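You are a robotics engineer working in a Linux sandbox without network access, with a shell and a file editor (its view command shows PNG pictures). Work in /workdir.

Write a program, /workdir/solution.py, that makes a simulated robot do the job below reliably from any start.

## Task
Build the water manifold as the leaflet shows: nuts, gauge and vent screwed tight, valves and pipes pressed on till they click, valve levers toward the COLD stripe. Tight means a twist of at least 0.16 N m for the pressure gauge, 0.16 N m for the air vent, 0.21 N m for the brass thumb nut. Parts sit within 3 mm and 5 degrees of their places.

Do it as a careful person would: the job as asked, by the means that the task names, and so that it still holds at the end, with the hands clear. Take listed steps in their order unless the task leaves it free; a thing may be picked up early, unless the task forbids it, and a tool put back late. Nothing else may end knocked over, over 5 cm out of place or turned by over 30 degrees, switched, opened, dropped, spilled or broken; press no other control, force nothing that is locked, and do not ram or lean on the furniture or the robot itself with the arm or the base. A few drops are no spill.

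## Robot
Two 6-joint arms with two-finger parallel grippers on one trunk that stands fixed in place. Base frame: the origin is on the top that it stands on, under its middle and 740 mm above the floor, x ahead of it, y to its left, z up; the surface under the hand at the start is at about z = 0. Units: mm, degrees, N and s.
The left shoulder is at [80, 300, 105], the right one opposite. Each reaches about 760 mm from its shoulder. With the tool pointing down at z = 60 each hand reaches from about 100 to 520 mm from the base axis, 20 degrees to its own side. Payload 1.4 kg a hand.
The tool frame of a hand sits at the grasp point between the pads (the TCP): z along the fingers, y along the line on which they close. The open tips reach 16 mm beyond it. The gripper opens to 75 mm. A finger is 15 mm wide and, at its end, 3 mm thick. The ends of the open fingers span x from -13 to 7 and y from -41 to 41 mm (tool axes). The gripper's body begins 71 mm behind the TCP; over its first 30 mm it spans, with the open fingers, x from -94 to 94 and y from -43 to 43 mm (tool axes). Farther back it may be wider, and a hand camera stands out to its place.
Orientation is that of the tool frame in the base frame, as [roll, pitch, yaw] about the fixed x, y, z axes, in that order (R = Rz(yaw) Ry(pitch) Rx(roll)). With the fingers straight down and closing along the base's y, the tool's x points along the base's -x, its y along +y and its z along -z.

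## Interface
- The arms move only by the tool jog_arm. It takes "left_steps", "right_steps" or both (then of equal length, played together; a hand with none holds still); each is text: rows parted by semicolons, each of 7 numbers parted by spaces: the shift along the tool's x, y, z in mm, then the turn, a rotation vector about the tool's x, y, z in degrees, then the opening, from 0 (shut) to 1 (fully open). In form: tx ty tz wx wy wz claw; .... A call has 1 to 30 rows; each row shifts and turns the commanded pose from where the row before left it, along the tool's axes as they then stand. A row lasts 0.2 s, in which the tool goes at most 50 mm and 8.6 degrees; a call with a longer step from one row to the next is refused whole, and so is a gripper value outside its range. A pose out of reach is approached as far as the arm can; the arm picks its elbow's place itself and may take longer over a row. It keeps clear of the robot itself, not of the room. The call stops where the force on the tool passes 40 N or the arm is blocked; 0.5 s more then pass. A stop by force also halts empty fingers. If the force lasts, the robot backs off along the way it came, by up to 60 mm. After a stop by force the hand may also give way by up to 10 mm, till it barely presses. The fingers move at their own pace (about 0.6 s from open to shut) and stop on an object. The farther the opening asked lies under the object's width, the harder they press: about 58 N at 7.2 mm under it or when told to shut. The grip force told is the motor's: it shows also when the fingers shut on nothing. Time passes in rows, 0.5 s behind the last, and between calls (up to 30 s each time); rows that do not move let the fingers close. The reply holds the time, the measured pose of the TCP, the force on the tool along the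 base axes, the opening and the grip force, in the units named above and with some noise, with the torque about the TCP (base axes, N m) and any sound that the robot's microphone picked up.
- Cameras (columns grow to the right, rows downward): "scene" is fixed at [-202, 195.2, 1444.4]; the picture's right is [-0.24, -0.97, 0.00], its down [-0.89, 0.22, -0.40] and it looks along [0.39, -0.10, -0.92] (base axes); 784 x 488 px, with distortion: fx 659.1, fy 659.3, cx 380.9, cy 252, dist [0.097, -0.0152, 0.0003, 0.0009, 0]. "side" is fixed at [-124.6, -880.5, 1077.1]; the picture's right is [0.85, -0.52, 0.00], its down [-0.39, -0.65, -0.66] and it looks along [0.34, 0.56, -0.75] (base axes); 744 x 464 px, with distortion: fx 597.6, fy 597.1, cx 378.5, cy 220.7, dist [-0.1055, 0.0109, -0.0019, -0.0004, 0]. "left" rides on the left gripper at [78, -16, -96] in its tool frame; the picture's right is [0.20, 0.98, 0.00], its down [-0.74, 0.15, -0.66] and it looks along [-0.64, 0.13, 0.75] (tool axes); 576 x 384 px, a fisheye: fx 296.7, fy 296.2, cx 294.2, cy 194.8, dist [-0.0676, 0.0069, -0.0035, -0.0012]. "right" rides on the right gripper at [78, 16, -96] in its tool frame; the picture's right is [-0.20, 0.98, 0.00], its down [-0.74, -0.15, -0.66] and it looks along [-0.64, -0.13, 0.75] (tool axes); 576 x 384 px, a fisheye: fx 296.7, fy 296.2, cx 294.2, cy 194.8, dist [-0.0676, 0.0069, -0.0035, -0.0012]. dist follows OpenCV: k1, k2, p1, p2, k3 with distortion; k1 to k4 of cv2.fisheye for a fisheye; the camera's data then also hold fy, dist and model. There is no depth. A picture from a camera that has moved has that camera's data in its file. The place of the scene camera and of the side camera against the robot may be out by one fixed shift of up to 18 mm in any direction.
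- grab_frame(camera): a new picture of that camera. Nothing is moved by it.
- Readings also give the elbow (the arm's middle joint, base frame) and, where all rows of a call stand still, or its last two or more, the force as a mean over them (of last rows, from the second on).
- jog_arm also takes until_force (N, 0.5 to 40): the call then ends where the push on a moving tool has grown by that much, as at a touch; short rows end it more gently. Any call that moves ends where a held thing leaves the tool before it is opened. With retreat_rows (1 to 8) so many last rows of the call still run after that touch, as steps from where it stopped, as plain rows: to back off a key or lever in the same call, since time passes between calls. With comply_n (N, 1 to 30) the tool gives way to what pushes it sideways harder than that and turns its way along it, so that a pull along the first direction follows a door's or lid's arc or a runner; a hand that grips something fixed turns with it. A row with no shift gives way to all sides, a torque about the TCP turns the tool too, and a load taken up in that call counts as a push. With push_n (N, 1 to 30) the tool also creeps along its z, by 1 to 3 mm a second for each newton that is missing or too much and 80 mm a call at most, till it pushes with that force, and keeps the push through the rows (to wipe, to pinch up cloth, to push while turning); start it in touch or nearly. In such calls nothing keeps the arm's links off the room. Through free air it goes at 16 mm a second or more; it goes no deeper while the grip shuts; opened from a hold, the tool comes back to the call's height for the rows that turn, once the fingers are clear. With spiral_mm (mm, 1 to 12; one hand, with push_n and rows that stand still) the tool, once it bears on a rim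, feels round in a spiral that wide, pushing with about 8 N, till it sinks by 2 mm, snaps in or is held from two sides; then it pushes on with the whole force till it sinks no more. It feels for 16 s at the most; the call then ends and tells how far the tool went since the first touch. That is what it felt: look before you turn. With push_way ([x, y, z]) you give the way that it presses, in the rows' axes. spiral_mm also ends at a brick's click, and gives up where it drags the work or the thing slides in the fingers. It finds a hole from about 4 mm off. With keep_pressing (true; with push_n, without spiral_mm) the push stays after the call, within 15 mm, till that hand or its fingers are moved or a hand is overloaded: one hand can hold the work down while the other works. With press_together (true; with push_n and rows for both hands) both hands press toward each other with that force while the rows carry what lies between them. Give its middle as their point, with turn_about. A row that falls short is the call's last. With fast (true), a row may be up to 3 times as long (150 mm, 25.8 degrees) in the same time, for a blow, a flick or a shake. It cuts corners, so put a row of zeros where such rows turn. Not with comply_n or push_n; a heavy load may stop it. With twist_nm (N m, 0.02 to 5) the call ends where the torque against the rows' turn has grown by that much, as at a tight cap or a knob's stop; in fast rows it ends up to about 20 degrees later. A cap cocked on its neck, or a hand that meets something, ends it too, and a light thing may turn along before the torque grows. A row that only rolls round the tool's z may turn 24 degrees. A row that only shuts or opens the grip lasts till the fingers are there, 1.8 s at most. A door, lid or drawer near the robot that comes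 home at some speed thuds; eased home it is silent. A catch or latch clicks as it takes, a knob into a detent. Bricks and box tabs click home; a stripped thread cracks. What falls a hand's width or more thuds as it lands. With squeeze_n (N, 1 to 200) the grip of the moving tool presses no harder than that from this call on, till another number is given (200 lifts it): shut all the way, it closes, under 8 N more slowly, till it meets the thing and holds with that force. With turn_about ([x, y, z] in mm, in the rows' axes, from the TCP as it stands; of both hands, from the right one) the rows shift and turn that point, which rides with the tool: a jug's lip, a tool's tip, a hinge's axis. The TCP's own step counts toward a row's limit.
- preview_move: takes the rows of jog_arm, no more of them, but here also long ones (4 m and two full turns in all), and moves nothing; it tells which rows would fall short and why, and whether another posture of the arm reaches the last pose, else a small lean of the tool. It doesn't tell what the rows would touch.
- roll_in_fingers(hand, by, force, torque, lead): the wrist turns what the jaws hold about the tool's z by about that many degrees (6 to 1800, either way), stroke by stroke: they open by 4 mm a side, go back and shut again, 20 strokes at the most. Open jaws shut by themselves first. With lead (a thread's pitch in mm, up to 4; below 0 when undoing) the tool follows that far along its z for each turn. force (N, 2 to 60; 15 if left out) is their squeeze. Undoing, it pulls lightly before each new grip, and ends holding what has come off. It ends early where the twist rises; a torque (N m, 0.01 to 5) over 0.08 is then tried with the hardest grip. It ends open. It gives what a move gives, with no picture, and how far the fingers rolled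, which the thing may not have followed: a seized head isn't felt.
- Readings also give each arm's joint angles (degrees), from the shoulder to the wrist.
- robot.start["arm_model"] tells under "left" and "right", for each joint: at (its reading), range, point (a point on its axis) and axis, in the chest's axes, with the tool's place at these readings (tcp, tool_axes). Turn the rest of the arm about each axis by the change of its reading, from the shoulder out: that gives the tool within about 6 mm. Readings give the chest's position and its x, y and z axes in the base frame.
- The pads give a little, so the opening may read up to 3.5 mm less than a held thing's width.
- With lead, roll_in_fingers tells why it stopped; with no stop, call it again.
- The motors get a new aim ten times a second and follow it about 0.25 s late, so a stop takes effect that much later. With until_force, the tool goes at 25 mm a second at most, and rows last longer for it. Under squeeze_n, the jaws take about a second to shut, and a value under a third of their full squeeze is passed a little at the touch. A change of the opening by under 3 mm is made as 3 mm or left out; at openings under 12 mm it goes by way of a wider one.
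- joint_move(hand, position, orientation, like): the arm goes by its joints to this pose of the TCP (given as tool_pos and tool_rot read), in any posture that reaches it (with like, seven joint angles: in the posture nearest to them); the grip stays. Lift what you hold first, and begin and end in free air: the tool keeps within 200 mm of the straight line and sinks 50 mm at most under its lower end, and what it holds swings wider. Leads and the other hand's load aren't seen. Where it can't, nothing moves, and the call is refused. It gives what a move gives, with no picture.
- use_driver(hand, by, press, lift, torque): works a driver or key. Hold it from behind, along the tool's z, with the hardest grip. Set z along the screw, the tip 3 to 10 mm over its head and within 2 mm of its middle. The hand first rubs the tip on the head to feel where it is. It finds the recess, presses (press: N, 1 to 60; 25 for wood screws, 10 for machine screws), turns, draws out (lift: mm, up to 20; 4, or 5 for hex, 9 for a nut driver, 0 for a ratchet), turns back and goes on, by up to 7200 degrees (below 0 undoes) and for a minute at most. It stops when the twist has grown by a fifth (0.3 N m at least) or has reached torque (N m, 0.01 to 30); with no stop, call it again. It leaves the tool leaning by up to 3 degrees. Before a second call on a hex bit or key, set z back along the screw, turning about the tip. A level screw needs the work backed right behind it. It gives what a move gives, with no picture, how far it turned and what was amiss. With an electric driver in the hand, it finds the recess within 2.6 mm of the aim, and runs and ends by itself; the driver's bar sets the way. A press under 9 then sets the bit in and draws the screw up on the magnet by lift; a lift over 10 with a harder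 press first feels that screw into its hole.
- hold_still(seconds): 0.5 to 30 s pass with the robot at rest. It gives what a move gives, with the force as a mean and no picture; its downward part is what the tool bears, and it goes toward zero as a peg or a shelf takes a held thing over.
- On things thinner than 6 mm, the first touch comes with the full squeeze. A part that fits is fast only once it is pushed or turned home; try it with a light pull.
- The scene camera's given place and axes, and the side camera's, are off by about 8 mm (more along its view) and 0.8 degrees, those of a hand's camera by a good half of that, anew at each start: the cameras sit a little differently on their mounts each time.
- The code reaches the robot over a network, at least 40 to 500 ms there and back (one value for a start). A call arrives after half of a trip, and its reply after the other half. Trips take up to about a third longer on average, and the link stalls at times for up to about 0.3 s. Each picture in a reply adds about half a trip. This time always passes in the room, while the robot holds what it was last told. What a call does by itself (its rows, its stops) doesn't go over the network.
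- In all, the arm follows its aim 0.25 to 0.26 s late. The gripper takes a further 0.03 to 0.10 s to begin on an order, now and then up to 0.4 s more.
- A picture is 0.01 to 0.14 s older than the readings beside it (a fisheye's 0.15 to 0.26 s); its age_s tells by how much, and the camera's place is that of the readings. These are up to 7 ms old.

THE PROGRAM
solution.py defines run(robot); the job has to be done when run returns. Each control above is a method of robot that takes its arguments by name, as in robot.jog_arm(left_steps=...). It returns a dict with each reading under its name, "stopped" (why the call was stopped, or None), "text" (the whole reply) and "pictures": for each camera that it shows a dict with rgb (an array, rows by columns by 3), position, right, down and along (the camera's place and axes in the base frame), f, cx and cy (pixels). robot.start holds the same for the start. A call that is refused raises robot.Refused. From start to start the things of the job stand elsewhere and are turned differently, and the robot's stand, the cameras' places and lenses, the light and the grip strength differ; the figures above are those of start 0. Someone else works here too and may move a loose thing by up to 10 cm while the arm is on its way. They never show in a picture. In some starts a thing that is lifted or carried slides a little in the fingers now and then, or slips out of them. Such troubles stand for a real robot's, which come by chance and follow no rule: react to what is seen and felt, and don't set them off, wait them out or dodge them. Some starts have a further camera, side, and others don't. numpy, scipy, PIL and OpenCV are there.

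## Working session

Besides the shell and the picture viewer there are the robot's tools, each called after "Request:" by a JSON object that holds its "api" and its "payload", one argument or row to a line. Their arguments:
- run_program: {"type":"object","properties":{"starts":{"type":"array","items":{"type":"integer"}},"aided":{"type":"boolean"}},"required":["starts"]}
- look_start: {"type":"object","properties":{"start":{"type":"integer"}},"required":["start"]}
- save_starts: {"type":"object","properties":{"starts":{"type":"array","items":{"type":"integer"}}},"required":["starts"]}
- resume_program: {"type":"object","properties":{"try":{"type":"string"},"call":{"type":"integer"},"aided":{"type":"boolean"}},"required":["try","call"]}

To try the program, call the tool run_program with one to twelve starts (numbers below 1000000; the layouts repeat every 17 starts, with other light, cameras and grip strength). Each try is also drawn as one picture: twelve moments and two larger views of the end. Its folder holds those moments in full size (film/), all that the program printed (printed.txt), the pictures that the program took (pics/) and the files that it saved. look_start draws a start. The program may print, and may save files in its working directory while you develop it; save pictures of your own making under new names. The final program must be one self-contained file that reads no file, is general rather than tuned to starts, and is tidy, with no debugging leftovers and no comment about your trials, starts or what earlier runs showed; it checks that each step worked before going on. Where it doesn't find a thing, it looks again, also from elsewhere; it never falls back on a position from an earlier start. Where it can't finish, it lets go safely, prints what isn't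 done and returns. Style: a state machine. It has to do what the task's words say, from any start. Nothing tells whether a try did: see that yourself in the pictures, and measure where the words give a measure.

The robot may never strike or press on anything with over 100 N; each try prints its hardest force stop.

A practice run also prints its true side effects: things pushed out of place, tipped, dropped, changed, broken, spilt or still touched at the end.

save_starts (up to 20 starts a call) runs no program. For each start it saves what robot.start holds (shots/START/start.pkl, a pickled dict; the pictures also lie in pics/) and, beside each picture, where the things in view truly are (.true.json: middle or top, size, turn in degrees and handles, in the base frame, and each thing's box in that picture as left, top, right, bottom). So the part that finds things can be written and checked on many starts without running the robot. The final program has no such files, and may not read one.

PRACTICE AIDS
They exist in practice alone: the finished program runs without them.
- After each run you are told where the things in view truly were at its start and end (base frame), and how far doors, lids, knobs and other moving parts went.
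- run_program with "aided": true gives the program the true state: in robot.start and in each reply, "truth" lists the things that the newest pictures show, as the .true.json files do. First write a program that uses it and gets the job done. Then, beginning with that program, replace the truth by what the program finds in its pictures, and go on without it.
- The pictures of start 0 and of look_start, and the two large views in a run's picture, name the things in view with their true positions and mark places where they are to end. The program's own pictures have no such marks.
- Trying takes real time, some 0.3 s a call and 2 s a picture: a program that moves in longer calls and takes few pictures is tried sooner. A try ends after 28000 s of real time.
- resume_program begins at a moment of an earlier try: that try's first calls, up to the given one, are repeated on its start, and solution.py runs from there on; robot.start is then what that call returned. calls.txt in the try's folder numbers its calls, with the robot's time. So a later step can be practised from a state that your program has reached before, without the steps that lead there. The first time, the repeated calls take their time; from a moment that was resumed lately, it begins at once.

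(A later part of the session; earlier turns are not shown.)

Request:
{"api": "run_program", "payload": {
  "starts": [17,19,32,33],
  "aided": true
}}

```text
start 17: the program ran to its end; ended at 151 s after 149 calls; force stops 0; side effects: none; picture: runs/007_start17/film.png
truly, at the start (base frame, mm): manifold backplate middle [319.0, 36.0, 34.0], turned -92.0 degrees; red banded manifold bar middle [351.0, 292.0, 27.0], turned 1.0 degrees; blue banded manifold bar middle [465.0, 353.0, 27.0], turned -3.0 degrees; clamp bar middle [350.0, 573.0, 10.0], turned -142.0 degrees; clamp bar middle [462.0, 120.0, 6.0], turned -22.0 degrees; brass thumb nut middle [609.0, 419.0, 7.0], turned -86.0 degrees; brass thumb nut middle [497.0, 91.0, 7.0], turned 31.0 degrees; pressure gauge middle [318.0, -234.0, 18.0], turned -51.0 degrees; air vent middle [337.0, -370.0, 15.0], turned 118.0 degrees; red shutoff valve middle [484.0, 1.0, 11.0], turned 99.0 degrees; red shutoff valve middle [498.0, -78.0, 11.0], turned 36.0 degrees; red shutoff valve middle [543.0, -433.0, 11.0], turned 8.0 degrees; blue shutoff valve middle [246.0, -237.0, 11.0], turned 174.0 degrees; blue shutoff valve middle [137.0, -49.0, 11.0], turned -108.0 degrees; blue shutoff valve middle [254.0, -477.0, 11.0], turned 13.0 degrees; red pipe tail middle [439.0, -195.0, 48.0], turned -90.0 degrees
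truly, at the end (base frame, mm): manifold backplate middle [319.0, 36.0, 34.0], turned -92.0 degrees; red banded manifold bar middle [351.0, 292.0, 27.0], turned 1.0 degrees; blue banded manifold bar middle [465.0, 353.0, 27.0], turned -3.0 degrees; clamp bar middle [350.0, 573.0, 10.0], turned -142.0 degrees; clamp bar middle [462.0, 120.0, 6.0], turned -22.0 degrees; brass thumb nut middle [609.0, 419.0, 7.0], turned -86.0 degrees; brass thumb nut middle [497.0, 91.0, 7.0], turned 31.0 degrees; pressure gauge middle [318.0, -234.0, 18.0], turned -51.0 degrees; air vent middle [337.0, -370.0, 15.0], turned 118.0 degrees; red shutoff valve middle [484.0, 1.0, 11.0], turned 99.0 degrees; red shutoff valve middle [498.0, -78.0, 11.0], turned 36.0 degrees; red shutoff valve middle [543.0, -433.0, 11.0], turned 8.0 degrees; blue shutoff valve middle [246.0, -237.0, 11.0], turned 174.0 degrees; blue shutoff valve middle [137.0, -49.0, 11.0], turned -108.0 degrees; blue shutoff valve middle [254.0, -477.0, 11.0], turned 13.0 degrees; red pipe tail middle [439.0, -195.0, 48.0], turned -90.0 degrees

start 19: the program ran to its end; ended at 183 s after 149 calls; force stops 0; side effects: none; picture: runs/007_start19/film.png
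truly, at the start (base frame, mm): manifold backplate middle [325.0, 50.0, 34.0], turned -90.0 degrees; red banded manifold bar middle [423.0, 296.0, 27.0], turned 0.0 degrees; blue banded manifold bar middle [445.0, 362.0, 27.0], turned -3.0 degrees; clamp bar middle [289.0, 609.0, 18.0], turned 88.0 degrees; clamp bar middle [173.0, 212.0, 6.0], turned -37.0 degrees; brass thumb nut middle [265.0, 616.0, 7.0], turned -153.0 degrees; brass thumb nut middle [466.0, 453.0, 7.0], turned -94.0 degrees; pressure gauge middle [260.0, -171.0, 18.0], turned -128.0 degrees; air vent middle [511.0, -207.0, 17.0], turned -11.0 degrees; red shutoff valve middle [131.0, 41.0, 11.0], turned -1.0 degrees; red shutoff valve middle [453.0, 73.0, 11.0], turned -141.0 degrees; red shutoff valve middle [306.0, -302.0, 11.0], turned 119.0 degrees; blue shutoff valve middle [505.0, -90.0, 11.0], turned -131.0 degrees; blue shutoff valve middle [331.0, -448.0, 11.0], turned 23.0 degrees; blue shutoff valve middle [152.0, -291.0, 11.0], turned 126.0 degrees; red pipe tail middle [439.0, -195.0, 48.0], turned -90.0 degrees
truly, at the end (base frame, mm): manifold backplate middle [325.0, 50.0, 34.0], turned -90.0 degrees; red banded manifold bar middle [423.0, 296.0, 27.0], turned 0.0 degrees; blue banded manifold bar middle [445.0, 362.0, 27.0], turned -3.0 degrees; clamp bar middle [289.0, 609.0, 18.0], turned 88.0 degrees; clamp bar middle [173.0, 212.0, 6.0], turned -37.0 degrees; brass thumb nut middle [265.0, 616.0, 7.0], turned -153.0 degrees; brass thumb nut middle [466.0, 453.0, 7.0], turned -94.0 degrees; pressure gauge middle [260.0, -171.0, 18.0], turned -128.0 degrees; air vent middle [511.0, -207.0, 17.0], turned -11.0 degrees; red shutoff valve middle [131.0, 41.0, 11.0],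 turned -1.0 degrees; red shutoff valve middle [453.0, 73.0, 11.0], turned -141.0 degrees; red shutoff valve middle [306.0, -302.0, 11.0], turned 119.0 degrees; blue shutoff valve middle [505.0, -90.0, 11.0], turned -131.0 degrees; blue shutoff valve middle [331.0, -448.0, 11.0], turned 23.0 degrees; blue shutoff valve middle [152.0, -291.0, 11.0], turned 126.0 degrees; red pipe tail middle [439.0, -195.0, 48.0], turned -90.0 degrees

start 32: the program ran to its end; ended at 166 s after 149 calls; force stops 0; side effects: none; picture: runs/007_start32/film.png
truly, at the start (base frame, mm): manifold backplate middle [325.0, 50.0, 34.0], turned -90.0 degrees; red banded manifold bar middle [344.0, 280.0, 27.0], turned 0.0 degrees; blue banded manifold bar middle [337.0, 334.0, 27.0], turned 2.0 degrees; clamp bar middle [569.0, 451.0, 6.0], turned -124.0 degrees; clamp bar middle [271.0, 561.0, 6.0], turned 108.0 degrees; brass thumb nut middle [459.0, 210.0, 7.0], turned -53.0 degrees; brass thumb nut middle [455.0, 132.0, 7.0], turned 22.0 degrees; pressure gauge middle [294.0, -351.0, 18.0], turned -26.0 degrees; air vent middle [512.0, -345.0, 19.0], turned 22.0 degrees; red shutoff valve middle [498.0, -57.0, 11.0], turned 6.0 degrees; red shutoff valve middle [117.0, -122.0, 11.0], turned -115.0 degrees; red shutoff valve middle [580.0, -225.0, 11.0], turned 156.0 degrees; blue shutoff valve middle [184.0, -22.0, 11.0], turned 91.0 degrees; blue shutoff valve middle [214.0, -282.0, 11.0], turned 175.0 degrees; blue shutoff valve middle [237.0, -167.0, 11.0], turned -178.0 degrees; red pipe tail middle [444.0, -179.0, 48.0], turned -88.0 degrees
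truly, at the end (base frame, mm): manifold backplate middle [325.0, 50.0, 34.0], turned -90.0 degrees; red banded manifold bar middle [344.0, 280.0, 27.0], turned 0.0 degrees; blue banded manifold bar middle [337.0, 334.0, 27.0], turned 2.0 degrees; clamp bar middle [569.0, 451.0, 6.0], turned -124.0 degrees; clamp bar middle [271.0, 561.0, 6.0], turned 108.0 degrees; brass thumb nut middle [459.0, 210.0, 7.0], turned -53.0 degrees; brass thumb nut middle [455.0, 132.0, 7.0], turned 22.0 degrees; pressure gauge middle [294.0, -351.0, 18.0], turned -26.0 degrees; air vent middle [512.0, -345.0, 19.0], turned 22.0 degrees; red shutoff valve middle [498.0, -57.0, 11.0], turned 6.0 degrees; red shutoff valve middle [117.0, -122.0, 11.0], turned -115.0 degrees; red shutoff valve middle [580.0, -225.0, 11.0], turned 156.0 degrees; blue shutoff valve middle [184.0, -22.0, 11.0], turned 91.0 degrees; blue shutoff valve middle [214.0, -282.0, 11.0], turned 175.0 degrees; blue shutoff valve middle [237.0, -167.0, 11.0], turned -178.0 degrees; red pipe tail middle [444.0, -179.0, 48.0], turned -88.0 degrees

start 33: the program ran to its end; ended at 130 s after 149 calls; force stops 0; side effects: none; picture: runs/007_start33/film.png
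truly, at the start (base frame, mm): manifold backplate middle [298.0, 33.0, 34.0], turned -92.0 degrees; red banded manifold bar middle [399.0, 235.0, 27.0], turned 0.0 degrees; blue banded manifold bar middle [303.0, 313.0, 27.0], turned -178.0 degrees; clamp bar middle [466.0, 470.0, 6.0], turned 18.0 degrees; clamp bar middle [308.0, 508.0, 6.0], turned -132.0 degrees; brass thumb nut middle [581.0, 419.0, 7.0], turned 15.0 degrees; brass thumb nut middle [318.0, 558.0, 7.0], turned -62.0 degrees; pressure gauge middle [564.0, -458.0, 26.0], turned -91.0 degrees; air vent middle [388.0, -228.0, 15.0], turned -46.0 degrees; red shutoff valve middle [267.0, -410.0, 11.0], turned -178.0 degrees; red shutoff valve middle [448.0, -31.0, 11.0], turned -162.0 degrees; red shutoff valve middle [167.0, -400.0, 11.0], turned 73.0 degrees; blue shutoff valve middle [305.0, -252.0, 11.0], turned -165.0 degrees; blue shutoff valve middle [504.0, -166.0, 11.0], turned 65.0 degrees; blue shutoff valve middle [119.0, 13.0, 11.0], turned 144.0 degrees; red pipe tail middle [481.0, -269.0, 48.0], turned -76.0 degrees
truly, at the end (base frame, mm): manifold backplate middle [298.0, 33.0, 34.0], turned -92.0 degrees; red banded manifold bar middle [399.0, 235.0, 27.0], turned 0.0 degrees; blue banded manifold bar middle [303.0, 313.0, 27.0], turned -178.0 degrees; clamp bar middle [466.0, 470.0, 6.0], turned 18.0 degrees; clamp bar middle [308.0, 508.0, 6.0], turned -132.0 degrees; brass thumb nut middle [581.0, 419.0, 7.0], turned 15.0 degrees; brass thumb nut middle [318.0, 558.0, 7.0], turned -62.0 degrees; pressure gauge middle [564.0, -458.0, 26.0], turned -91.0 degrees; air vent middle [388.0, -228.0, 15.0], turned -46.0 degrees; red shutoff valve middle [267.0, -410.0, 11.0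], turned -178.0 degrees; red shutoff valve middle [448.0, -31.0, 11.0], turned -162.0 degrees; red shutoff valve middle [167.0, -400.0, 11.0], turned 73.0 degrees; blue shutoff valve middle [305.0, -252.0, 11.0], turned -165.0 degrees; blue shutoff valve middle [504.0, -166.0, 11.0], turned 65.0 degrees; blue shutoff valve middle [119.0, 13.0, 11.0], turned 144.0 degrees; red pipe tail middle [481.0, -269.0, 48.0], turned -76.0 degrees
```

```bash
cd /workdir && ls -la . dev tools runs && wc -l dev/*.py tools/*.py
```

```text
.:
total 44
drwxr-xr-x  9 agent agent 4096 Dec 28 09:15 .
drwxr-xr-x 22 root  root  4096 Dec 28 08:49 ..
drwxr-xr-x  3 agent agent 4096 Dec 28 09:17 dev
drwxr-xr-x  2 agent agent 4096 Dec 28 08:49 pics
drwxr-xr-x 22 agent agent 4096 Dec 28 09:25 runs
drwxr-xr-x 19 agent agent 4096 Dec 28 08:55 shots
-rw-r--r--  1 agent agent 1901 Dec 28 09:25 solution.py
drwxr-xr-x  3 agent agent 4096 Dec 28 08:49 start0
drwxr-xr-x  2 agent agent 4096 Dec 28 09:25 tools
drwxr-xr-x  2 agent agent 4096 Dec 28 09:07 v

dev:
total 32
drwxr-xr-x 3 agent agent 4096 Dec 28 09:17 .
drwxr-xr-x 9 agent agent 4096 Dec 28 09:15 ..
drwxr-xr-x 2 agent agent 4096 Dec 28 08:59 __pycache__
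-rw-r--r-- 1 agent agent 1840 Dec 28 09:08 cam.py
-rw-r--r-- 1 agent agent 2442 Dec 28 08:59 kin.py
-rw-r--r-- 1 agent agent 3600 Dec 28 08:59 mot.py
-rw-r--r-- 1 agent agent 8115 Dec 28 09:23 vis.py

runs:
total 88
drwxr-xr-x 22 agent agent 4096 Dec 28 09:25 .
drwxr-xr-x  9 agent agent 4096 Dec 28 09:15 ..
drwxr-xr-x  4 agent agent 4096 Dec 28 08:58 002_start0
drwxr-xr-x  4 agent agent 4096 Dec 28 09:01 003_start0
drwxr-xr-x  4 agent agent 4096 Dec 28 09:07 004_start0
drwxr-xr-x  4 agent agent 4096 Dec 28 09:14 005_start17
drwxr-xr-x  4 agent agent 4096 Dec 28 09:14 005_start18
drwxr-xr-x  4 agent agent 4096 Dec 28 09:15 005_start19
drwxr-xr-x  4 agent agent 4096 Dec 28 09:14 005_start20
drwxr-xr-x  4 agent agent 4096 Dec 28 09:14 005_start21
drwxr-xr-x  4 agent agent 4096 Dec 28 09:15 005_start22
drwxr-xr-x  4 agent agent 4096 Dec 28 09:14 005_start23
drwxr-xr-x  4 agent agent 4096 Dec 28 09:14 005_start24
drwxr-xr-x  4 agent agent 4096 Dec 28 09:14 005_start25
drwxr-xr-x  4 agent agent 4096 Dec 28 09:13 005_start26
drwxr-xr-x  4 agent agent 4096 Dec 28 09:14 005_start27
drwxr-xr-x  4 agent agent 4096 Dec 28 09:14 005_start28
drwxr-xr-x  4 agent agent 4096 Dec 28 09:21 006_start15
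drwxr-xr-x  4 agent agent 4096 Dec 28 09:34 007_start17
drwxr-xr-x  4 agent agent 4096 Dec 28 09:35 007_start19
drwxr-xr-x  4 agent agent 4096 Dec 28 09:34 007_start32
drwxr-xr-x  4 agent agent 4096 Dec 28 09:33 007_start33

tools:
total 400
drwxr-xr-x 2 agent agent   4096 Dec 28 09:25 .
drwxr-xr-x 9 agent agent   4096 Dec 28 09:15 ..
-rw-r--r-- 1 agent agent   3274 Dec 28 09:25 ard.py
-rw-r--r-- 1 agent agent   2101 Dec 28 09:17 common.py
-rw-r--r-- 1 agent agent   5287 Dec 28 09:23 finger.pkl
-rw-r--r-- 1 agent agent   2214 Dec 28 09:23 finger.py
-rw-r--r-- 1 agent agent   2339 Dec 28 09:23 plate.py
-rw-r--r-- 1 agent agent  35856 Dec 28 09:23 plate0.pkl
-rw-r--r-- 1 agent agent 328850 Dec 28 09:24 plate1.pkl
-rw-r--r-- 1 agent agent   1185 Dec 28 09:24 plate2.py
-rw-r--r-- 1 agent agent   2362 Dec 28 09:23 shape.py
   35 dev/cam.py
   56 dev/kin.py
   67 dev/mot.py
  135 dev/vis.py
   63 tools/ard.py
   32 tools/common.py
   38 tools/finger.py
   38 tools/plate.py
   18 tools/plate2.py
   35 tools/shape.py
  517 total
```

```bash
cd /workdir && cat dev/kin.py dev/mot.py dev/cam.py
```

```text
import numpy as np
from scipy.spatial.transform import Rotation as Ro
def rot(v): return Ro.from_rotvec(v,degrees=True).as_matrix()
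def rotvec(R): return Ro.from_matrix(R).as_rotvec(degrees=True)
def rx(a): return rot([a,0,0])
def ry(a): return rot([0,a,0])
def rz(a): return rot([0,0,a])
def pose(R=None,p=(0,0,0)):
    T=np.eye(4)
    if R is not None: T[:3,:3]=R
    T[:3,3]=p
    return T
def inv(T): return pose(T[:3,:3].T,-T[:3,:3].T@T[:3,3])
def unit(v): v=np.asarray(v,float); return v/np.linalg.norm(v)
SIDE={'left':1,'right':-1}
LIM=np.array([[-148,173],[-88,118],[2,175],[-88,88],[2,178],[-118,118]],float)
L1,L2,A2,L4,LT,XT=264.0,np.hypot(245,60),np.degrees(np.arctan2(60,245)),73.9,166.3,44.0
def frames(hand,q):
    s=SIDE[hand]
    T1=pose(rz(-s*q[0]),(60,300*s,105))
    T2=T1@pose(ry(q[1]),(20,0,0))
    T3=T2@pose(ry(q[2]),(0,0,L1))
    T4=T3@pose(ry(q[3]),(-60,0,245))
    T5=T4@pose(rx(-s*(q[4]-90)),(0,0,L4))
    T6=T5@pose(rz(-s*q[5]))
    return [T1,T2,T3,T4,T5,T6,T6@pose(None,(XT,0,LT))]
def fk(hand,q): return frames(hand,q)[-1]
def ik(hand,T):
    s=SIDE[hand]; R=T[:3,:3]
    W=T[:3,3]-R@[XT,0,LT]-[60,300*s,105]
    a=np.degrees(np.arctan2(W[1],W[0]))
    R=rz(-a)@R; z=R[:,2]
    b=-np.degrees(np.arcsin(np.clip(z[1],-1,1)))
    p=np.degrees(np.arctan2(z[0],z[2]))%360
    R6=(ry(p)@rx(b)).T@R
    c=np.degrees(np.arctan2(R6[1,0],R6[0,0]))
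    r=np.hypot(W[0],W[1])-20-L4*np.sin(np.radians(p)); h=W[2]-L4*np.cos(np.radians(p))
    d=np.hypot(r,h); ce=(d*d-L1*L1-L2*L2)/(2*L1*L2)
    if abs(ce)>1: return None
    e=np.arccos(ce)
    q2=np.degrees(np.arctan2(r,h)-np.arctan2(L2*np.sin(e),L1+L2*np.cos(e)))
    q3=np.degrees(e)+A2
    return np.array([-s*a,q2,q3,p-q2-q3,90-s*b,-s*c])
def margin(q): return -99 if q is None else min((q-LIM[:,0]).min(),(LIM[:,1]-q).min())
def meas(r,h): return pose(Ro.from_euler('xyz',r[h+'_tool_rot'],degrees=True).as_matrix(),r[h+'_tool_pos'])
def joints(r,h): return np.array(r[h+'_joint angles'])[[0,1,3,4,5,6]]
DOWN=ry(180)
def down(p,yaw=0,tilt=0,tdir=None):
    "tool down; yaw about base z; tip leaning by tilt toward heading tdir"
    tdir=yaw if tdir is None else tdir
    return pose(rz(tdir)@ry(-tilt)@rz(yaw-tdir)@DOWN,p)
CAM={h:pose(np.array([[.2*s,.98,0],[-.74,.15*s,-.66],[-.64,.13*s,.75]]).T,(78,-16*s,-96)) for h,s in SIDE.items()}
def campose(p):
    R=np.array([p['right'],p['down'],p['along']]).T
    u,_,v=np.linalg.svd(R)
    return pose(u@v,p['position'])
import numpy as np, pickle, cv2
from kin import *
class Rig:
    def __init__(s,robot):
        s.robot=robot; s.r=robot.start; s.log=[]
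        s.cmd={h:meas(s.r,h) for h in SIDE}
        s.claw={h:1.0 for h in SIDE}
    def T(s,h): return meas(s.r,h)
    def q(s,h): return joints(s.r,h)
    def play(s,paths,claw=None,**kw):
        "paths: hand -> list of poses"
        n=max(len(p) for p in paths.values())
        for i0 in range(0,n,30):
            args={}
            for h,p in paths.items():
                if claw is not None: s.claw[h]=claw
                rows=[]
                for i in range(i0,min(n,i0+30)):
                    T=p[min(i,len(p)-1)]; D=inv(s.cmd[h])@T; s.cmd[h]=T
                    rows.append(' '.join('%.3f'%v for v in [*D[:3,3],*rotvec(D[:3,:3]),s.claw[h]]))
                args[h+'_steps']=';'.join(rows)
            s.r=s.robot.jog_arm(**args,**kw)
            extra=[l for l in s.r['text'].split('\n') if not l.startswith(('left_','right_','chest','time_s')) and 'joints allow' not in l]
            if extra or s.r['stopped']: print('   !',s.r['stopped'],extra)
            if s.r['stopped']:
                for h in paths: s.cmd[h]=s.T(h)
                return s.r['stopped']
    def jpath(s,h,T,mm=48,deg=8.3):
        q0=ik(h,s.cmd[h]); q1=ik(h,T)
        assert margin(q1)>0,(h,q1,T)
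        for n in range(1,200):
            P=[fk(h,q0+(q1-q0)*i/n) for i in range(n+1)]
            if all(np.linalg.norm(a[:3,3]-b[:3,3])<mm and np.linalg.norm(rotvec(a[:3,:3].T@b[:3,:3]))<deg for a,b in zip(P,P[1:])): return P[1:]
    def lpath(s,h,T,mm=48,deg=8.3,A=None):
        A=s.cmd[h] if A is None else A
        v=rotvec(A[:3,:3].T@T[:3,:3]); d=T[:3,3]-A[:3,3]
        n=int(max(np.linalg.norm(d)/mm,np.linalg.norm(v)/deg))+1
        return [pose(A[:3,:3]@rot(v*i/n),A[:3,3]+d*i/n) for i in range(1,n+1)]
    def go(s,h,T,**kw): return s.play({h:s.jpath(h,T)},**kw)
    def gofast(s,goals,**kw): return s.play({h:s.jpath(h,T,120,22) for h,T in goals.items()},fast=True,**kw)
    def line(s,h,T,mm=48,**kw): return s.play({h:s.lpath(h,T,mm)},**kw)
    def snap(s,cam,tag=''):
        g=s.robot.grab_frame(camera=cam); p=g['pictures'][cam]
        s.log.append(dict(cam=cam,tag=tag,pic=p,truth=g.get('truth'),r={k:v for k,v in s.r.items() if k not in('pictures','truth','text','arm_model')},cmd=dict(s.cmd)))
        return p,g.get('truth')
    def dump(s): pickle.dump(s.log,open('log.pkl','wb'))
    def view(s,h,target,dist,elev=None,head=None,minz=75):
        "tool pose that puts target at dist in the camera, at a given elevation/heading of the view"
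        X=inv(s.T(h))@campose(s.robot.start['pictures'][h]) if False else CAM[h]
        best=None
        for yaw in range(-180,180,10):
          for tilt in range(-50,80,5):
           for side in (-40,-20,0,20,40):
            R=rz(yaw)@ry(-tilt)@rx(side)@DOWN
            for dv in (-40,):
                d=unit(R@X[:3,:3]@[0,dv/297,1])
                el=np.degrees(np.arcsin(-d[2])); hd=np.degrees(np.arctan2(d[1],d[0]))
                c=0
                if elev is not None: c+=abs(el-elev)
                if head is not None: c+=abs((hd-head+180)%360-180)*np.cos(np.radians(el))
                c+=abs(side)*.1
                if best and c>best[0]: continue
                T=pose(R,np.array(target)-d*dist-R@X[:3,3])
                pts=np.array([[0,41,16],[0,-41,16],[-94,43,-71],[-94,-43,-71],[94,43,-71],[94,-43,-71]])@R.T+T[:3,3]
                if pts[:,2].min()<minz: continue
                if margin(ik(h,T))>3: best=(c,T)
        return None if best is None else best[1]
import numpy as np, cv2
from kin import *
class Cam:
    def __init__(s,p,T=None):
        s.rgb=p['rgb']; s.f=np.array([p['f'],p.get('fy',p['f'])]); s.c=np.array([p['cx'],p['cy']])
        s.fish=p.get('model')=='fisheye'; s.k=np.array(p.get('dist',[0]*5),float)
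        s.T=campose(p) if T is None else T
    def px(s,X):
        "camera frame -> pixel"
        x,y,z=X[...,0],X[...,1],X[...,2]; k=s.k
        if s.fish:
            r=np.hypot(x,y)+1e-9; t=np.arctan2(r,z); t2=np.minimum(t*t,2.)
            g=t*(1+t2*(k[0]+t2*(k[1]+t2*(k[2]+t2*k[3]))))/r
            return np.stack([x*g,y*g],-1)*s.f+s.c
        z=np.maximum(z,1e-3); x=x/z; y=y/z; r2=np.minimum(x*x+y*y,2.)
        g=1+r2*(k[0]+r2*(k[1]+r2*k[4]))
        return np.stack([x*g+2*k[2]*x*y+k[3]*(r2+2*x*x),y*g+k[2]*(r2+2*y*y)+2*k[3]*x*y],-1)*s.f+s.c
    def project(s,P): return s.px((np.asarray(P,float)-s.T[:3,3])@s.T[:3,:3])
    def ray(s,uv):
        "pixel -> unit ray in the camera frame"
        uv=np.asarray(uv,float); m=(uv-s.c)/s.f; k=s.k
        if s.fish:
            d=np.linalg.norm(m,axis=-1,keepdims=True)+1e-9; t=d.copy()
            for _ in range(8): t2=np.minimum(t*t,2.); t=d/(1+t2*(k[0]+t2*(k[1]+t2*(k[2]+t2*k[3]))))
            return np.concatenate([m/d*np.sin(t),np.cos(t)],-1)
        X=np.concatenate([m,np.ones_like(m[...,:1])],-1)
        for _ in range(12): X[...,:2]+=(uv-s.px(X))/s.f
        return X/np.linalg.norm(X,axis=-1,keepdims=True)
    def onplane(s,uv,z=0):
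        d=s.ray(uv)@s.T[:3,:3].T
        return s.T[:3,3]+d*((z-s.T[2,3])/d[...,2:])
    def top(s,x0,x1,y0,y1,z=0,mm=1.,img=None):
        X,Y=np.meshgrid(np.arange(x1,x0,-mm),np.arange(y1,y0,-mm),indexing='ij')
        uv=s.project(np.stack([X,Y,X*0+z],-1)).astype(np.float32)
        return cv2.remap(s.rgb if img is None else img,uv[...,0],uv[...,1],cv2.INTER_CUBIC)
```

```bash
cd /workdir && cat dev/vis.py tools/common.py tools/shape.py; cat solution.py
```

```text
import numpy as np, cv2
from scipy.spatial import ConvexHull
from kin import *
from cam import *
WOOD,GREY,BLACK,RED,BLUE,BRASS,COPPER=range(7)
def sig(x): return 1/(1+np.exp(np.clip(-x,-30,30)))
def wood_tone(rgb):
    l=np.log(cv2.GaussianBlur(rgb,(0,0),1.5)[::3,::3].astype(np.float32)+4).reshape(-1,3)
    f=np.stack([l[:,0]-l[:,1],l[:,2]-l[:,1],l[:,1]],1); f=f[f[:,2]>3.9]
    s=.5*f[:,0]-.86*f[:,1]
    w=f[(s>.17)&(s<.55)&(f[:,0]<.35)]
    return np.median(w,0)
def classify(rgb,tone):
    l=np.log(cv2.GaussianBlur(rgb.astype(np.float32),(0,0),.6)+4)
    u=l[...,0]-l[...,1]-tone[0]; v=l[...,2]-l[...,1]-tone[1]; b=l[...,1]-tone[2]
    cool=-.5*u+.86*v; ang=np.degrees(np.arctan2(-v,u))
    warm=sig((np.maximum(np.maximum(u,-v),.75*(u-v))-.25)/.04)
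    red=sig((26-ang)/4); brass=sig((ang-63)/3)
    blue=(1-warm)*sig((cool-.52)/.06); rest=1-warm-blue
    dark=sig((-.5-b)/.1)
    neutral=rest*sig((cool-.1+.05*dark)/.025)
    return np.stack([rest-neutral,neutral*(1-dark),neutral*dark,warm*red,blue,warm*brass,warm*(1-red)*(1-brass)],-1).astype(np.float32)
class Solid:
    LAZY=False
    def __init__(s,points,colour,trace=True):
        s.raw=np.asarray(points,float)
        if Solid.LAZY: return
        h=ConvexHull(points); P=h.points
        _,first,face=np.unique(np.round(h.equations,4)+0.,axis=0,return_index=True,return_inverse=True)
        s.planes=h.equations[first]; s.colour=colour; s.trace=trace; s.points=P[h.vertices]
        e=[(*np.delete(h.simplices[i],k),face[i],face[j]) for i,nb in enumerate(h.neighbors) for k,j in enumerate(nb) if face[i]<face[j]]
        e=np.array(e); s.ends=e[:,:2]; s.a,s.b,s.faces=P[e[:,0]],P[e[:,1]],e[:,2:]
        s.mid=(P.min(0)+P.max(0))/2; s.radius=np.linalg.norm(P-s.mid,axis=1).max()
def box(x0,x1,y0,y1,z0,z1,colour,trace=True):
    return Solid(np.array([(x,y,z) for x in(x0,x1) for y in(y0,y1) for z in(z0,z1)],float),colour,trace)
def drum(d,z0,z1,colour,at=(0,0),n=20,T=None,trace=True,phase=0,d1=None):
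    a=np.radians(phase)+np.arange(n)*2*np.pi/n; k=.5*(1.008 if n>8 else 1)
    P=np.vstack([np.c_[at[0]+k*w*np.cos(a),at[1]+k*w*np.sin(a),np.full(n,z)] for w,z in((d,z0),(d1 or d,z1))])
    return Solid(P if T is None else apply(T,P),colour,trace)
def apply(T,P): return np.asarray(P,float)@T[:3,:3].T+T[:3,3]
def cast(bodies,eye,rays):
    "depth, colour and body index of the first hit"
    depth=np.full(len(rays),1e9); colour=np.full(len(rays),-1); who=np.full(len(rays),-1)
    for k,(solids,T) in enumerate(bodies):
        o=(eye-T[:3,3])@T[:3,:3]; d=rays@T[:3,:3]
        M=np.array([s.mid for s in solids])-o; r=np.array([s.radius for s in solids])
        gap=(M*M).sum(1)-r*r
        near=(M@d.T>np.sqrt(np.maximum(gap,0))[:,None])|(gap<0)[:,None]
        for j in np.flatnonzero(near.any(1)):
            s=solids[j]; i=np.flatnonzero(near[j])
            den=s.planes[:,:3]@d[i].T; num=-(s.planes[:,:3]@o+s.planes[:,3])[:,None]
            t=num/np.where(np.abs(den)<1e-12,1e-12,den); out=den>-1e-12
            t0=np.where(out,-1e9,t).max(0); t1=np.where(out,t,1e9).min(0)
            hit=(t0<t1)&(t0>0)&(t0<depth[i]); i=i[hit]
            depth[i]=t0[hit]; colour[i]=s.colour; who[i]=k
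    return depth,colour,who
def contour(cam,solids,T,others=(),step=3.):
    C=inv(cam.T)@T; o=inv(C)[:3,3]; A,B,K,E=[],[],[],[]
    for k,s in enumerate(solids):
        if s.trace:
            front=(s.planes[:,:3]@o+s.planes[:,3]>0)[s.faces]; e=front[:,0]!=front[:,1]
            A.append(s.a[e]); B.append(s.b[e]); K.append(np.full(e.sum(),k)); E.append(s.ends[e])
    A,B,K=np.vstack(A),np.vstack(B),np.concatenate(K)
    a,b=A-o,B-o
    n=np.arccos(np.clip((a*b).sum(1)/np.linalg.norm(a,axis=1)/np.linalg.norm(b,axis=1),-1,1))*cam.f[0]/step
    cum=np.concatenate([[0],np.cumsum(n)]); at=np.arange(.5,cum[-1],1.); i=np.searchsorted(cum,at)-1
    tt=(at-cum[i])/n[i]; P=A[i]+(B-A)[i]*tt[:,None]; K=K[i]
    X=apply(C,P); uv=cam.px(X); ok=cam.sees(X,uv)
    P,K,X,uv,i,tt=P[ok],K[ok],X[ok],uv[ok],i[ok],tt[ok]
    N=np.cross(P-o,(B-A)[i]); N/=np.linalg.norm(N,axis=1,keepdims=True)+1e-12
    N*=np.sign(((P-np.array([s.mid for s in solids])[K])*N).sum(1))[:,None]
    tang=cam.px(apply(C,P+(B-A)[i]*1e-3))-uv; nrm=tang[:,::-1]*[1,-1]; nrm/=np.linalg.norm(nrm,axis=1,keepdims=True)+1e-12
    nrm*=np.sign(((cam.px(apply(C,P+N*.1))-uv)*nrm).sum(1))[:,None]
    dist=np.linalg.norm(X,axis=1); px=(dist/cam.f[0])[:,None]
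    rays=np.vstack([(P+N*px*w-o)@T[:3,:3].T for w in(-.15,.9,2.2,-1.6)]); rays/=np.linalg.norm(rays,axis=1,keepdims=True)
    d,c,w=[v.reshape(4,-1) for v in cast([(solids,T),*others],cam.T[:3,3],rays)]
    own=np.array([s.colour for s in solids],int)[K]
    ok=(w[0]==0)&(c[0]==own)&(c[3]==own)&(d[0]>dist-4)&(c[1]!=own)&(c[2]==c[1])
    return dict(P=P[ok],n=nrm[ok],inner=own[ok],outer=c[1][ok],solid=K[ok],bare=w[1][ok]<0,ends=np.vstack(E)[i][ok],t=tt[ok])
def sample(img,uv):
    uv=uv.astype(np.float32)
    if img.shape[2]>4: return np.concatenate([sample(np.ascontiguousarray(img[...,:4]),uv),sample(np.ascontiguousarray(img[...,4:]),uv)],-1)
    return cv2.remap(img,uv[...,0],uv[...,1],cv2.INTER_LINEAR,borderMode=cv2.BORDER_REPLICATE)
class View(Cam):
    def __init__(s,p,tone=None,T=None):
        super().__init__(p,T); s.tone=wood_tone(s.rgb) if tone is None else tone
        s.cls=classify(s.rgb,s.tone); s.img=s.rgb.astype(np.float32)
        s.halves=[np.ascontiguousarray(s.cls[...,:4]),np.ascontiguousarray(s.cls[...,4:])]
    def sees(s,X,uv,pad=3):
        h,w=s.rgb.shape[:2]
        ok=(uv[:,0]>pad)&(uv[:,0]<w-1-pad)&(uv[:,1]>pad)&(uv[:,1]<h-1-pad)&(X[:,2]>5)
        if s.fish: ok&=np.linalg.norm(uv-s.c,axis=1)<278
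        return ok
    def classes(s,uv): return np.concatenate([sample(h,uv) for h in s.halves],-1)
    def edges(s,uv,c,reach):
        "offset along the normal and weight"
        n=c['n']; k=max(1.,reach/10); m=int(np.ceil(reach/k)); w=3
        t=(np.arange(-m-w,m+w)+.5)*k
        p=s.classes(uv[:,None]+n[:,None]*t[:,None]); i=np.arange(len(uv))
        a=p[i,:,c['inner']]; b=np.where(c['outer'][:,None]<0,1-a,.7*p[i,:,c['outer']]+.3*(1-a))
        cs=np.concatenate([np.zeros((len(uv),1)),np.cumsum(a-b,1)],1)
        score=(2*cs[:,w:-w]-cs[:,:-2*w]-cs[:,2*w:])/(2*w)
        off=np.arange(-m,m+1)*k
        j=np.argmax(score*np.exp(-.5*(off/reach)**2),1); good=np.clip(score[i,j],0,1); off=off[j]
        if k>1: return off,good
        t=np.arange(-3.5,3.6,.5)
        col=sample(s.img,uv[:,None]+n[:,None]*(off[:,None]+t)[...,None])
        d=col[:,-5:].mean(1)-col[:,:5].mean(1); con=np.linalg.norm(d,axis=1)+1e-6
        f=(col*(d/con[:,None])[:,None]).sum(2); g=f[:,3:]-f[:,:-3]
        j=2+np.argmax(g[:,2:-2],1); l,m_,r=g[i,j-1],g[i,j],g[i,j+1]
        sub=np.clip(.5*(l-r)/np.minimum(l-2*m_+r,-1e-6),-1,1)
        return off+(j+sub)*.5-2.75,good*con**2/(con**2+15**2)
def twist(x): return pose(rot(x[3:]),x[:3])
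def untwist(T): return np.r_[T[:3,3],rotvec(T[:3,:3])]
def jacobian(cam,C,c):
    X=apply(C,c['P']); uv=cam.px(X)
    G=np.stack([((cam.px(X+.01*C[:3,k])-uv)*c['n']).sum(1)*100 for k in range(3)],1)
    return uv,np.c_[G,np.radians(np.cross(c['P'],G))]
def fit(cam,solids,T,prior,others=(),reaches=(12,6,3,2),step=3.,T0=None):
    "prior: 6 sds (body frame) or information matrix"
    L=np.diag(1/np.square(prior)) if np.ndim(prior)==1 else prior
    T0=T if T0 is None else T0
    for reach in reaches:
        c=contour(cam,solids,T,others,step*(1.5 if reach>5 else 1))
        if len(c['P'])<6: return dict(T=T,H=np.zeros((6,6)),score=0.,n=0,c=c,e=np.zeros(len(c['P'])),w=np.zeros(len(c['P'])))
        for _ in range(2):
            uv,J=jacobian(cam,inv(cam.T)@T,c); off,good=cam.edges(uv,c,reach)
            good=good*(good>.15); x=np.zeros(6); x0=untwist(inv(T0)@T)
            for sc in (reach*.6,reach*.4,reach*.25,reach*.25):
                e=off-J@x; w=good/(1+(e/sc)**2)**2/max(1.,sc)**2
                H=(J*w[:,None]).T@J
                x=np.linalg.solve(H+L,J.T@(w*off)-L@x0)
            T=T@twist(x)
    e=off-J@x
    return dict(T=T,H=H,score=float((np.minimum(good*2,1)*np.exp(-.5*(e/.9)**2)).mean()),n=len(e),c=c,e=e,w=w)
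import pickle, json, numpy as np, cv2, glob, os
def start(n): return pickle.load(open(f'/workdir/shots/{n}/start.pkl','rb'))
def truth(n): return json.load(open(f'/workdir/shots/{n}/pics/000_scene.true.json'))['things']
def save(name,rgb,s=1,interp=cv2.INTER_CUBIC):
    if s!=1: rgb=cv2.resize(rgb,None,fx=s,fy=s,interpolation=interp)
    cv2.imwrite(f'/workdir/v/{name}.png',np.ascontiguousarray(rgb[...,::-1]) if rgb.ndim==3 else rgb)
def runlog(name): return pickle.load(open(glob.glob(f'/workdir/runs/{name}*/log.pkl')[0],'rb'))
def sheet(name,ims,cols=2,s=1.0,labels=None):
    ims=[cv2.resize(i,None,fx=s,fy=s,interpolation=cv2.INTER_CUBIC if s>1 else cv2.INTER_AREA) for i in ims]
    H=max(i.shape[0] for i in ims); W=max(i.shape[1] for i in ims)
    rows=-(-len(ims)//cols); out=np.zeros((rows*H,cols*W,3),np.uint8)
    for k,i in enumerate(ims):
        y,x=k//cols*H,k%cols*W
        out[y:y+i.shape[0],x:x+i.shape[1]]=i
        if labels is not None:
            cv2.putText(out,str(labels[k]),(x+3,y+14),0,.45,(0,0,0),3); cv2.putText(out,str(labels[k]),(x+3,y+14),0,.45,(255,255,0),1)
    save(name,out)
import sys; sys.path.insert(0,'/workdir/dev')
from cam import *
np.set_printoptions(precision=2,suppress=True,linewidth=160)
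from vis import *
PAL=np.array([[150,110,60],[170,170,170],[20,20,20],[255,0,0],[0,60,255],[255,220,0],[255,120,0]],np.float32)
def clsimg(v): return (v.cls@PAL).clip(0,255).astype(np.uint8)
def overlay(v,items,s=2,crop=None,gam=.75):
    im=cv2.resize((255*(v.rgb/255.)**gam).astype(np.uint8),None,fx=s,fy=s,interpolation=cv2.INTER_CUBIC)
    for it in items:
        if isinstance(it,dict): c,T=it['c'],it['T']; ok=(np.abs(it['e'])<1)&(it['w']>.1)
        else: c=contour(v,it[0],it[1],it[2] if len(it)>2 else (),2.); T=it[1]; ok=np.ones(len(c['P']),bool)
        for p,o in zip(v.project(apply(T,c['P'])),ok):
            x,y=((p+.5)*s-.5).round().astype(int); im[max(y-(s>2),0):y+1,max(x-(s>2),0):x+1]=(0,255,0) if o else (255,0,255)
    if crop is not None: im=im[max(0,int(crop[1]*s)):int(crop[3]*s),max(0,int(crop[0]*s)):int(crop[2]*s)]
    return im
from common import *
def fit_shape(build,p,items,free=None,reaches=(4,3,2,2),sd=3.,verbose=True):
    """build(p,item)->solids; items: dict(v,T,prior,others,[T0],[group]); poses sharing 'group' share one right-multiplied twist"""
    free=list(p) if free is None else free; p0=dict(p); n=len(free)
    for reach in reaches:
        Hs=np.eye(n)/sd**2; bs=np.array([(p0[k]-p[k])/sd**2 for k in free]); groups={}; cache={}; tot=[]
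        for idx,it in enumerate(items):
            key=it.get('key')
            if key not in cache:
                S=build(p,it); Solid.LAZY=True
                raw=lambda q:np.vstack([s.raw for s in build(q,it)])
                r0=raw(p); D=np.stack([(raw({**p,k:p[k]+.01})-r0)*100 for k in free],-1); Solid.LAZY=False
                cache[key]=(S,D,np.cumsum([0]+[len(s.raw) for s in S]))
            S,D,o=cache[key]; v=it['v']; c=contour(v,S,it['T'],it.get('others',()),2.5)
            if len(c['P'])<6: continue
            uv,J=jacobian(v,inv(v.T)@it['T'],c); off,good=v.edges(uv,c,reach)
            w=good*(good>.15)/(1+(off/(reach*.4))**2)**2
            e=c['ends']+o[c['solid']][:,None]; dP=D[e[:,0]]*(1-c['t'])[:,None,None]+D[e[:,1]]*c['t'][:,None,None]
            K=np.einsum('ni,nik->nk',J[:,:3],dP); it['res']=dict(T=it['T'],c=c,e=off,w=w); tot.append((np.sum(w*off**2),w.sum(),len(w)))
            Hs+=(K*w[:,None]).T@K; bs+=K.T@(w*off)
            if it.get('group',idx) not in groups:
                L=np.diag(1/np.square(it['prior'])); it.setdefault('T0',it['T'])
                groups[it.get('group',idx)]=[L.copy(),-L@untwist(inv(it['T0'])@it['T']),np.zeros((6,n))]
            g=groups[it.get('group',idx)]; g[0]+=(J*w[:,None]).T@J; g[1]+=J.T@(w*off); g[2]+=(J*w[:,None]).T@K
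        for A,b,B in groups.values(): Hs-=B.T@np.linalg.solve(A,B); bs-=B.T@np.linalg.solve(A,b)
        x=np.linalg.solve(Hs,bs)
        for k,d in zip(free,x): p[k]+=d
        for idx,it in enumerate(items):
            if it.get('group',idx) in groups:
                A,b,B=groups[it.get('group',idx)]; it.setdefault('T0',it['T']); it['T']=it['T']@twist(np.linalg.solve(A,b-B@x))
        t=np.sum(tot,0)
        if verbose: print('reach',reach,'rms %.3f w %.2f'%(np.sqrt(t[0]/t[1]),t[1]/t[2]))
    s=np.sqrt(np.diag(np.linalg.inv(Hs)))
    print(' '.join('%s=%.2f(%.2f)'%(k,p[k],e) for k,e in zip(free,s)))
    return p
import sys,time; sys.path.insert(0,'/workdir/dev')
from mot import *
PTS=np.array([[0,41,16],[0,-41,16],[-94,43,-71],[-94,-43,-71],[94,43,-96],[94,-43,-96],[-44,0,-166]])
def safe(h,q):
    if margin(q)<3: return False
    T=fk(h,q); P=PTS@T[:3,:3].T+T[:3,3]
    return P[:,2].min()>100 and P[:,0].max()<520 and P[:,1].max()<420 and (np.hypot(P[:,0],P[:,1])>170).all() and (P[:,1]*SIDE[h]>-150).all() and P[:,0].min()>60
def pathok(h,a,b): return all(safe(h,a+(b-a)*t) for t in np.linspace(.15,1,7))
def run(robot):
    g=Rig(robot)
    tr=robot.start['truth']; pc=np.array([x for x in tr if 'backplate' in x['name']][0]['centre'],float); pc[2]=5
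    rng=np.random.default_rng(int(pc[0]))
    park={h:np.array([0,-55,125,35,90,0.]) for h in SIDE}
    try:
        g.gofast({h:fk(h,park[h]) for h in SIDE})
        for h in SIDE:
            q=park[h]
            for k in range(14):
                aim=pc+rng.normal(0,25,3)*[1,1,0]
                best=None
                for i in range(2500):
                    R=rz(rng.uniform(-180,180))@ry(-rng.uniform(-20,70))@rz(rng.uniform(-180,180))@DOWN
                    d=unit(R@CAM[h][:3,:3]@[0,-.2,1])
                    if d[2]>-.5: continue
                    dist=rng.uniform(200,340+i*.2)
                    T=pose(R,aim-d*dist-R@CAM[h][:3,3]); q1=ik(h,T)
                    if q1 is None or not safe(h,q1) or not pathok(h,q,q1) or not pathok(h,park[h],q1): continue
                    best=q1; break
                if best is None: continue
                q=best; g.gofast({h:fk(h,q)})
                if k<3: g.snap(h,'early')
                g.r=robot.hold_still(seconds=.5); g.snap(h,'plate')
                if k in (4,9):
                    for j in range(7):
                        g.play({h:[fk(h,q+rng.normal(0,1,6)*[.6,.6,.6,1.2,1.2,1.5])]*3}); g.snap(h,'small')
            g.gofast({h:fk(h,park[h])})
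    finally: g.dump()
```

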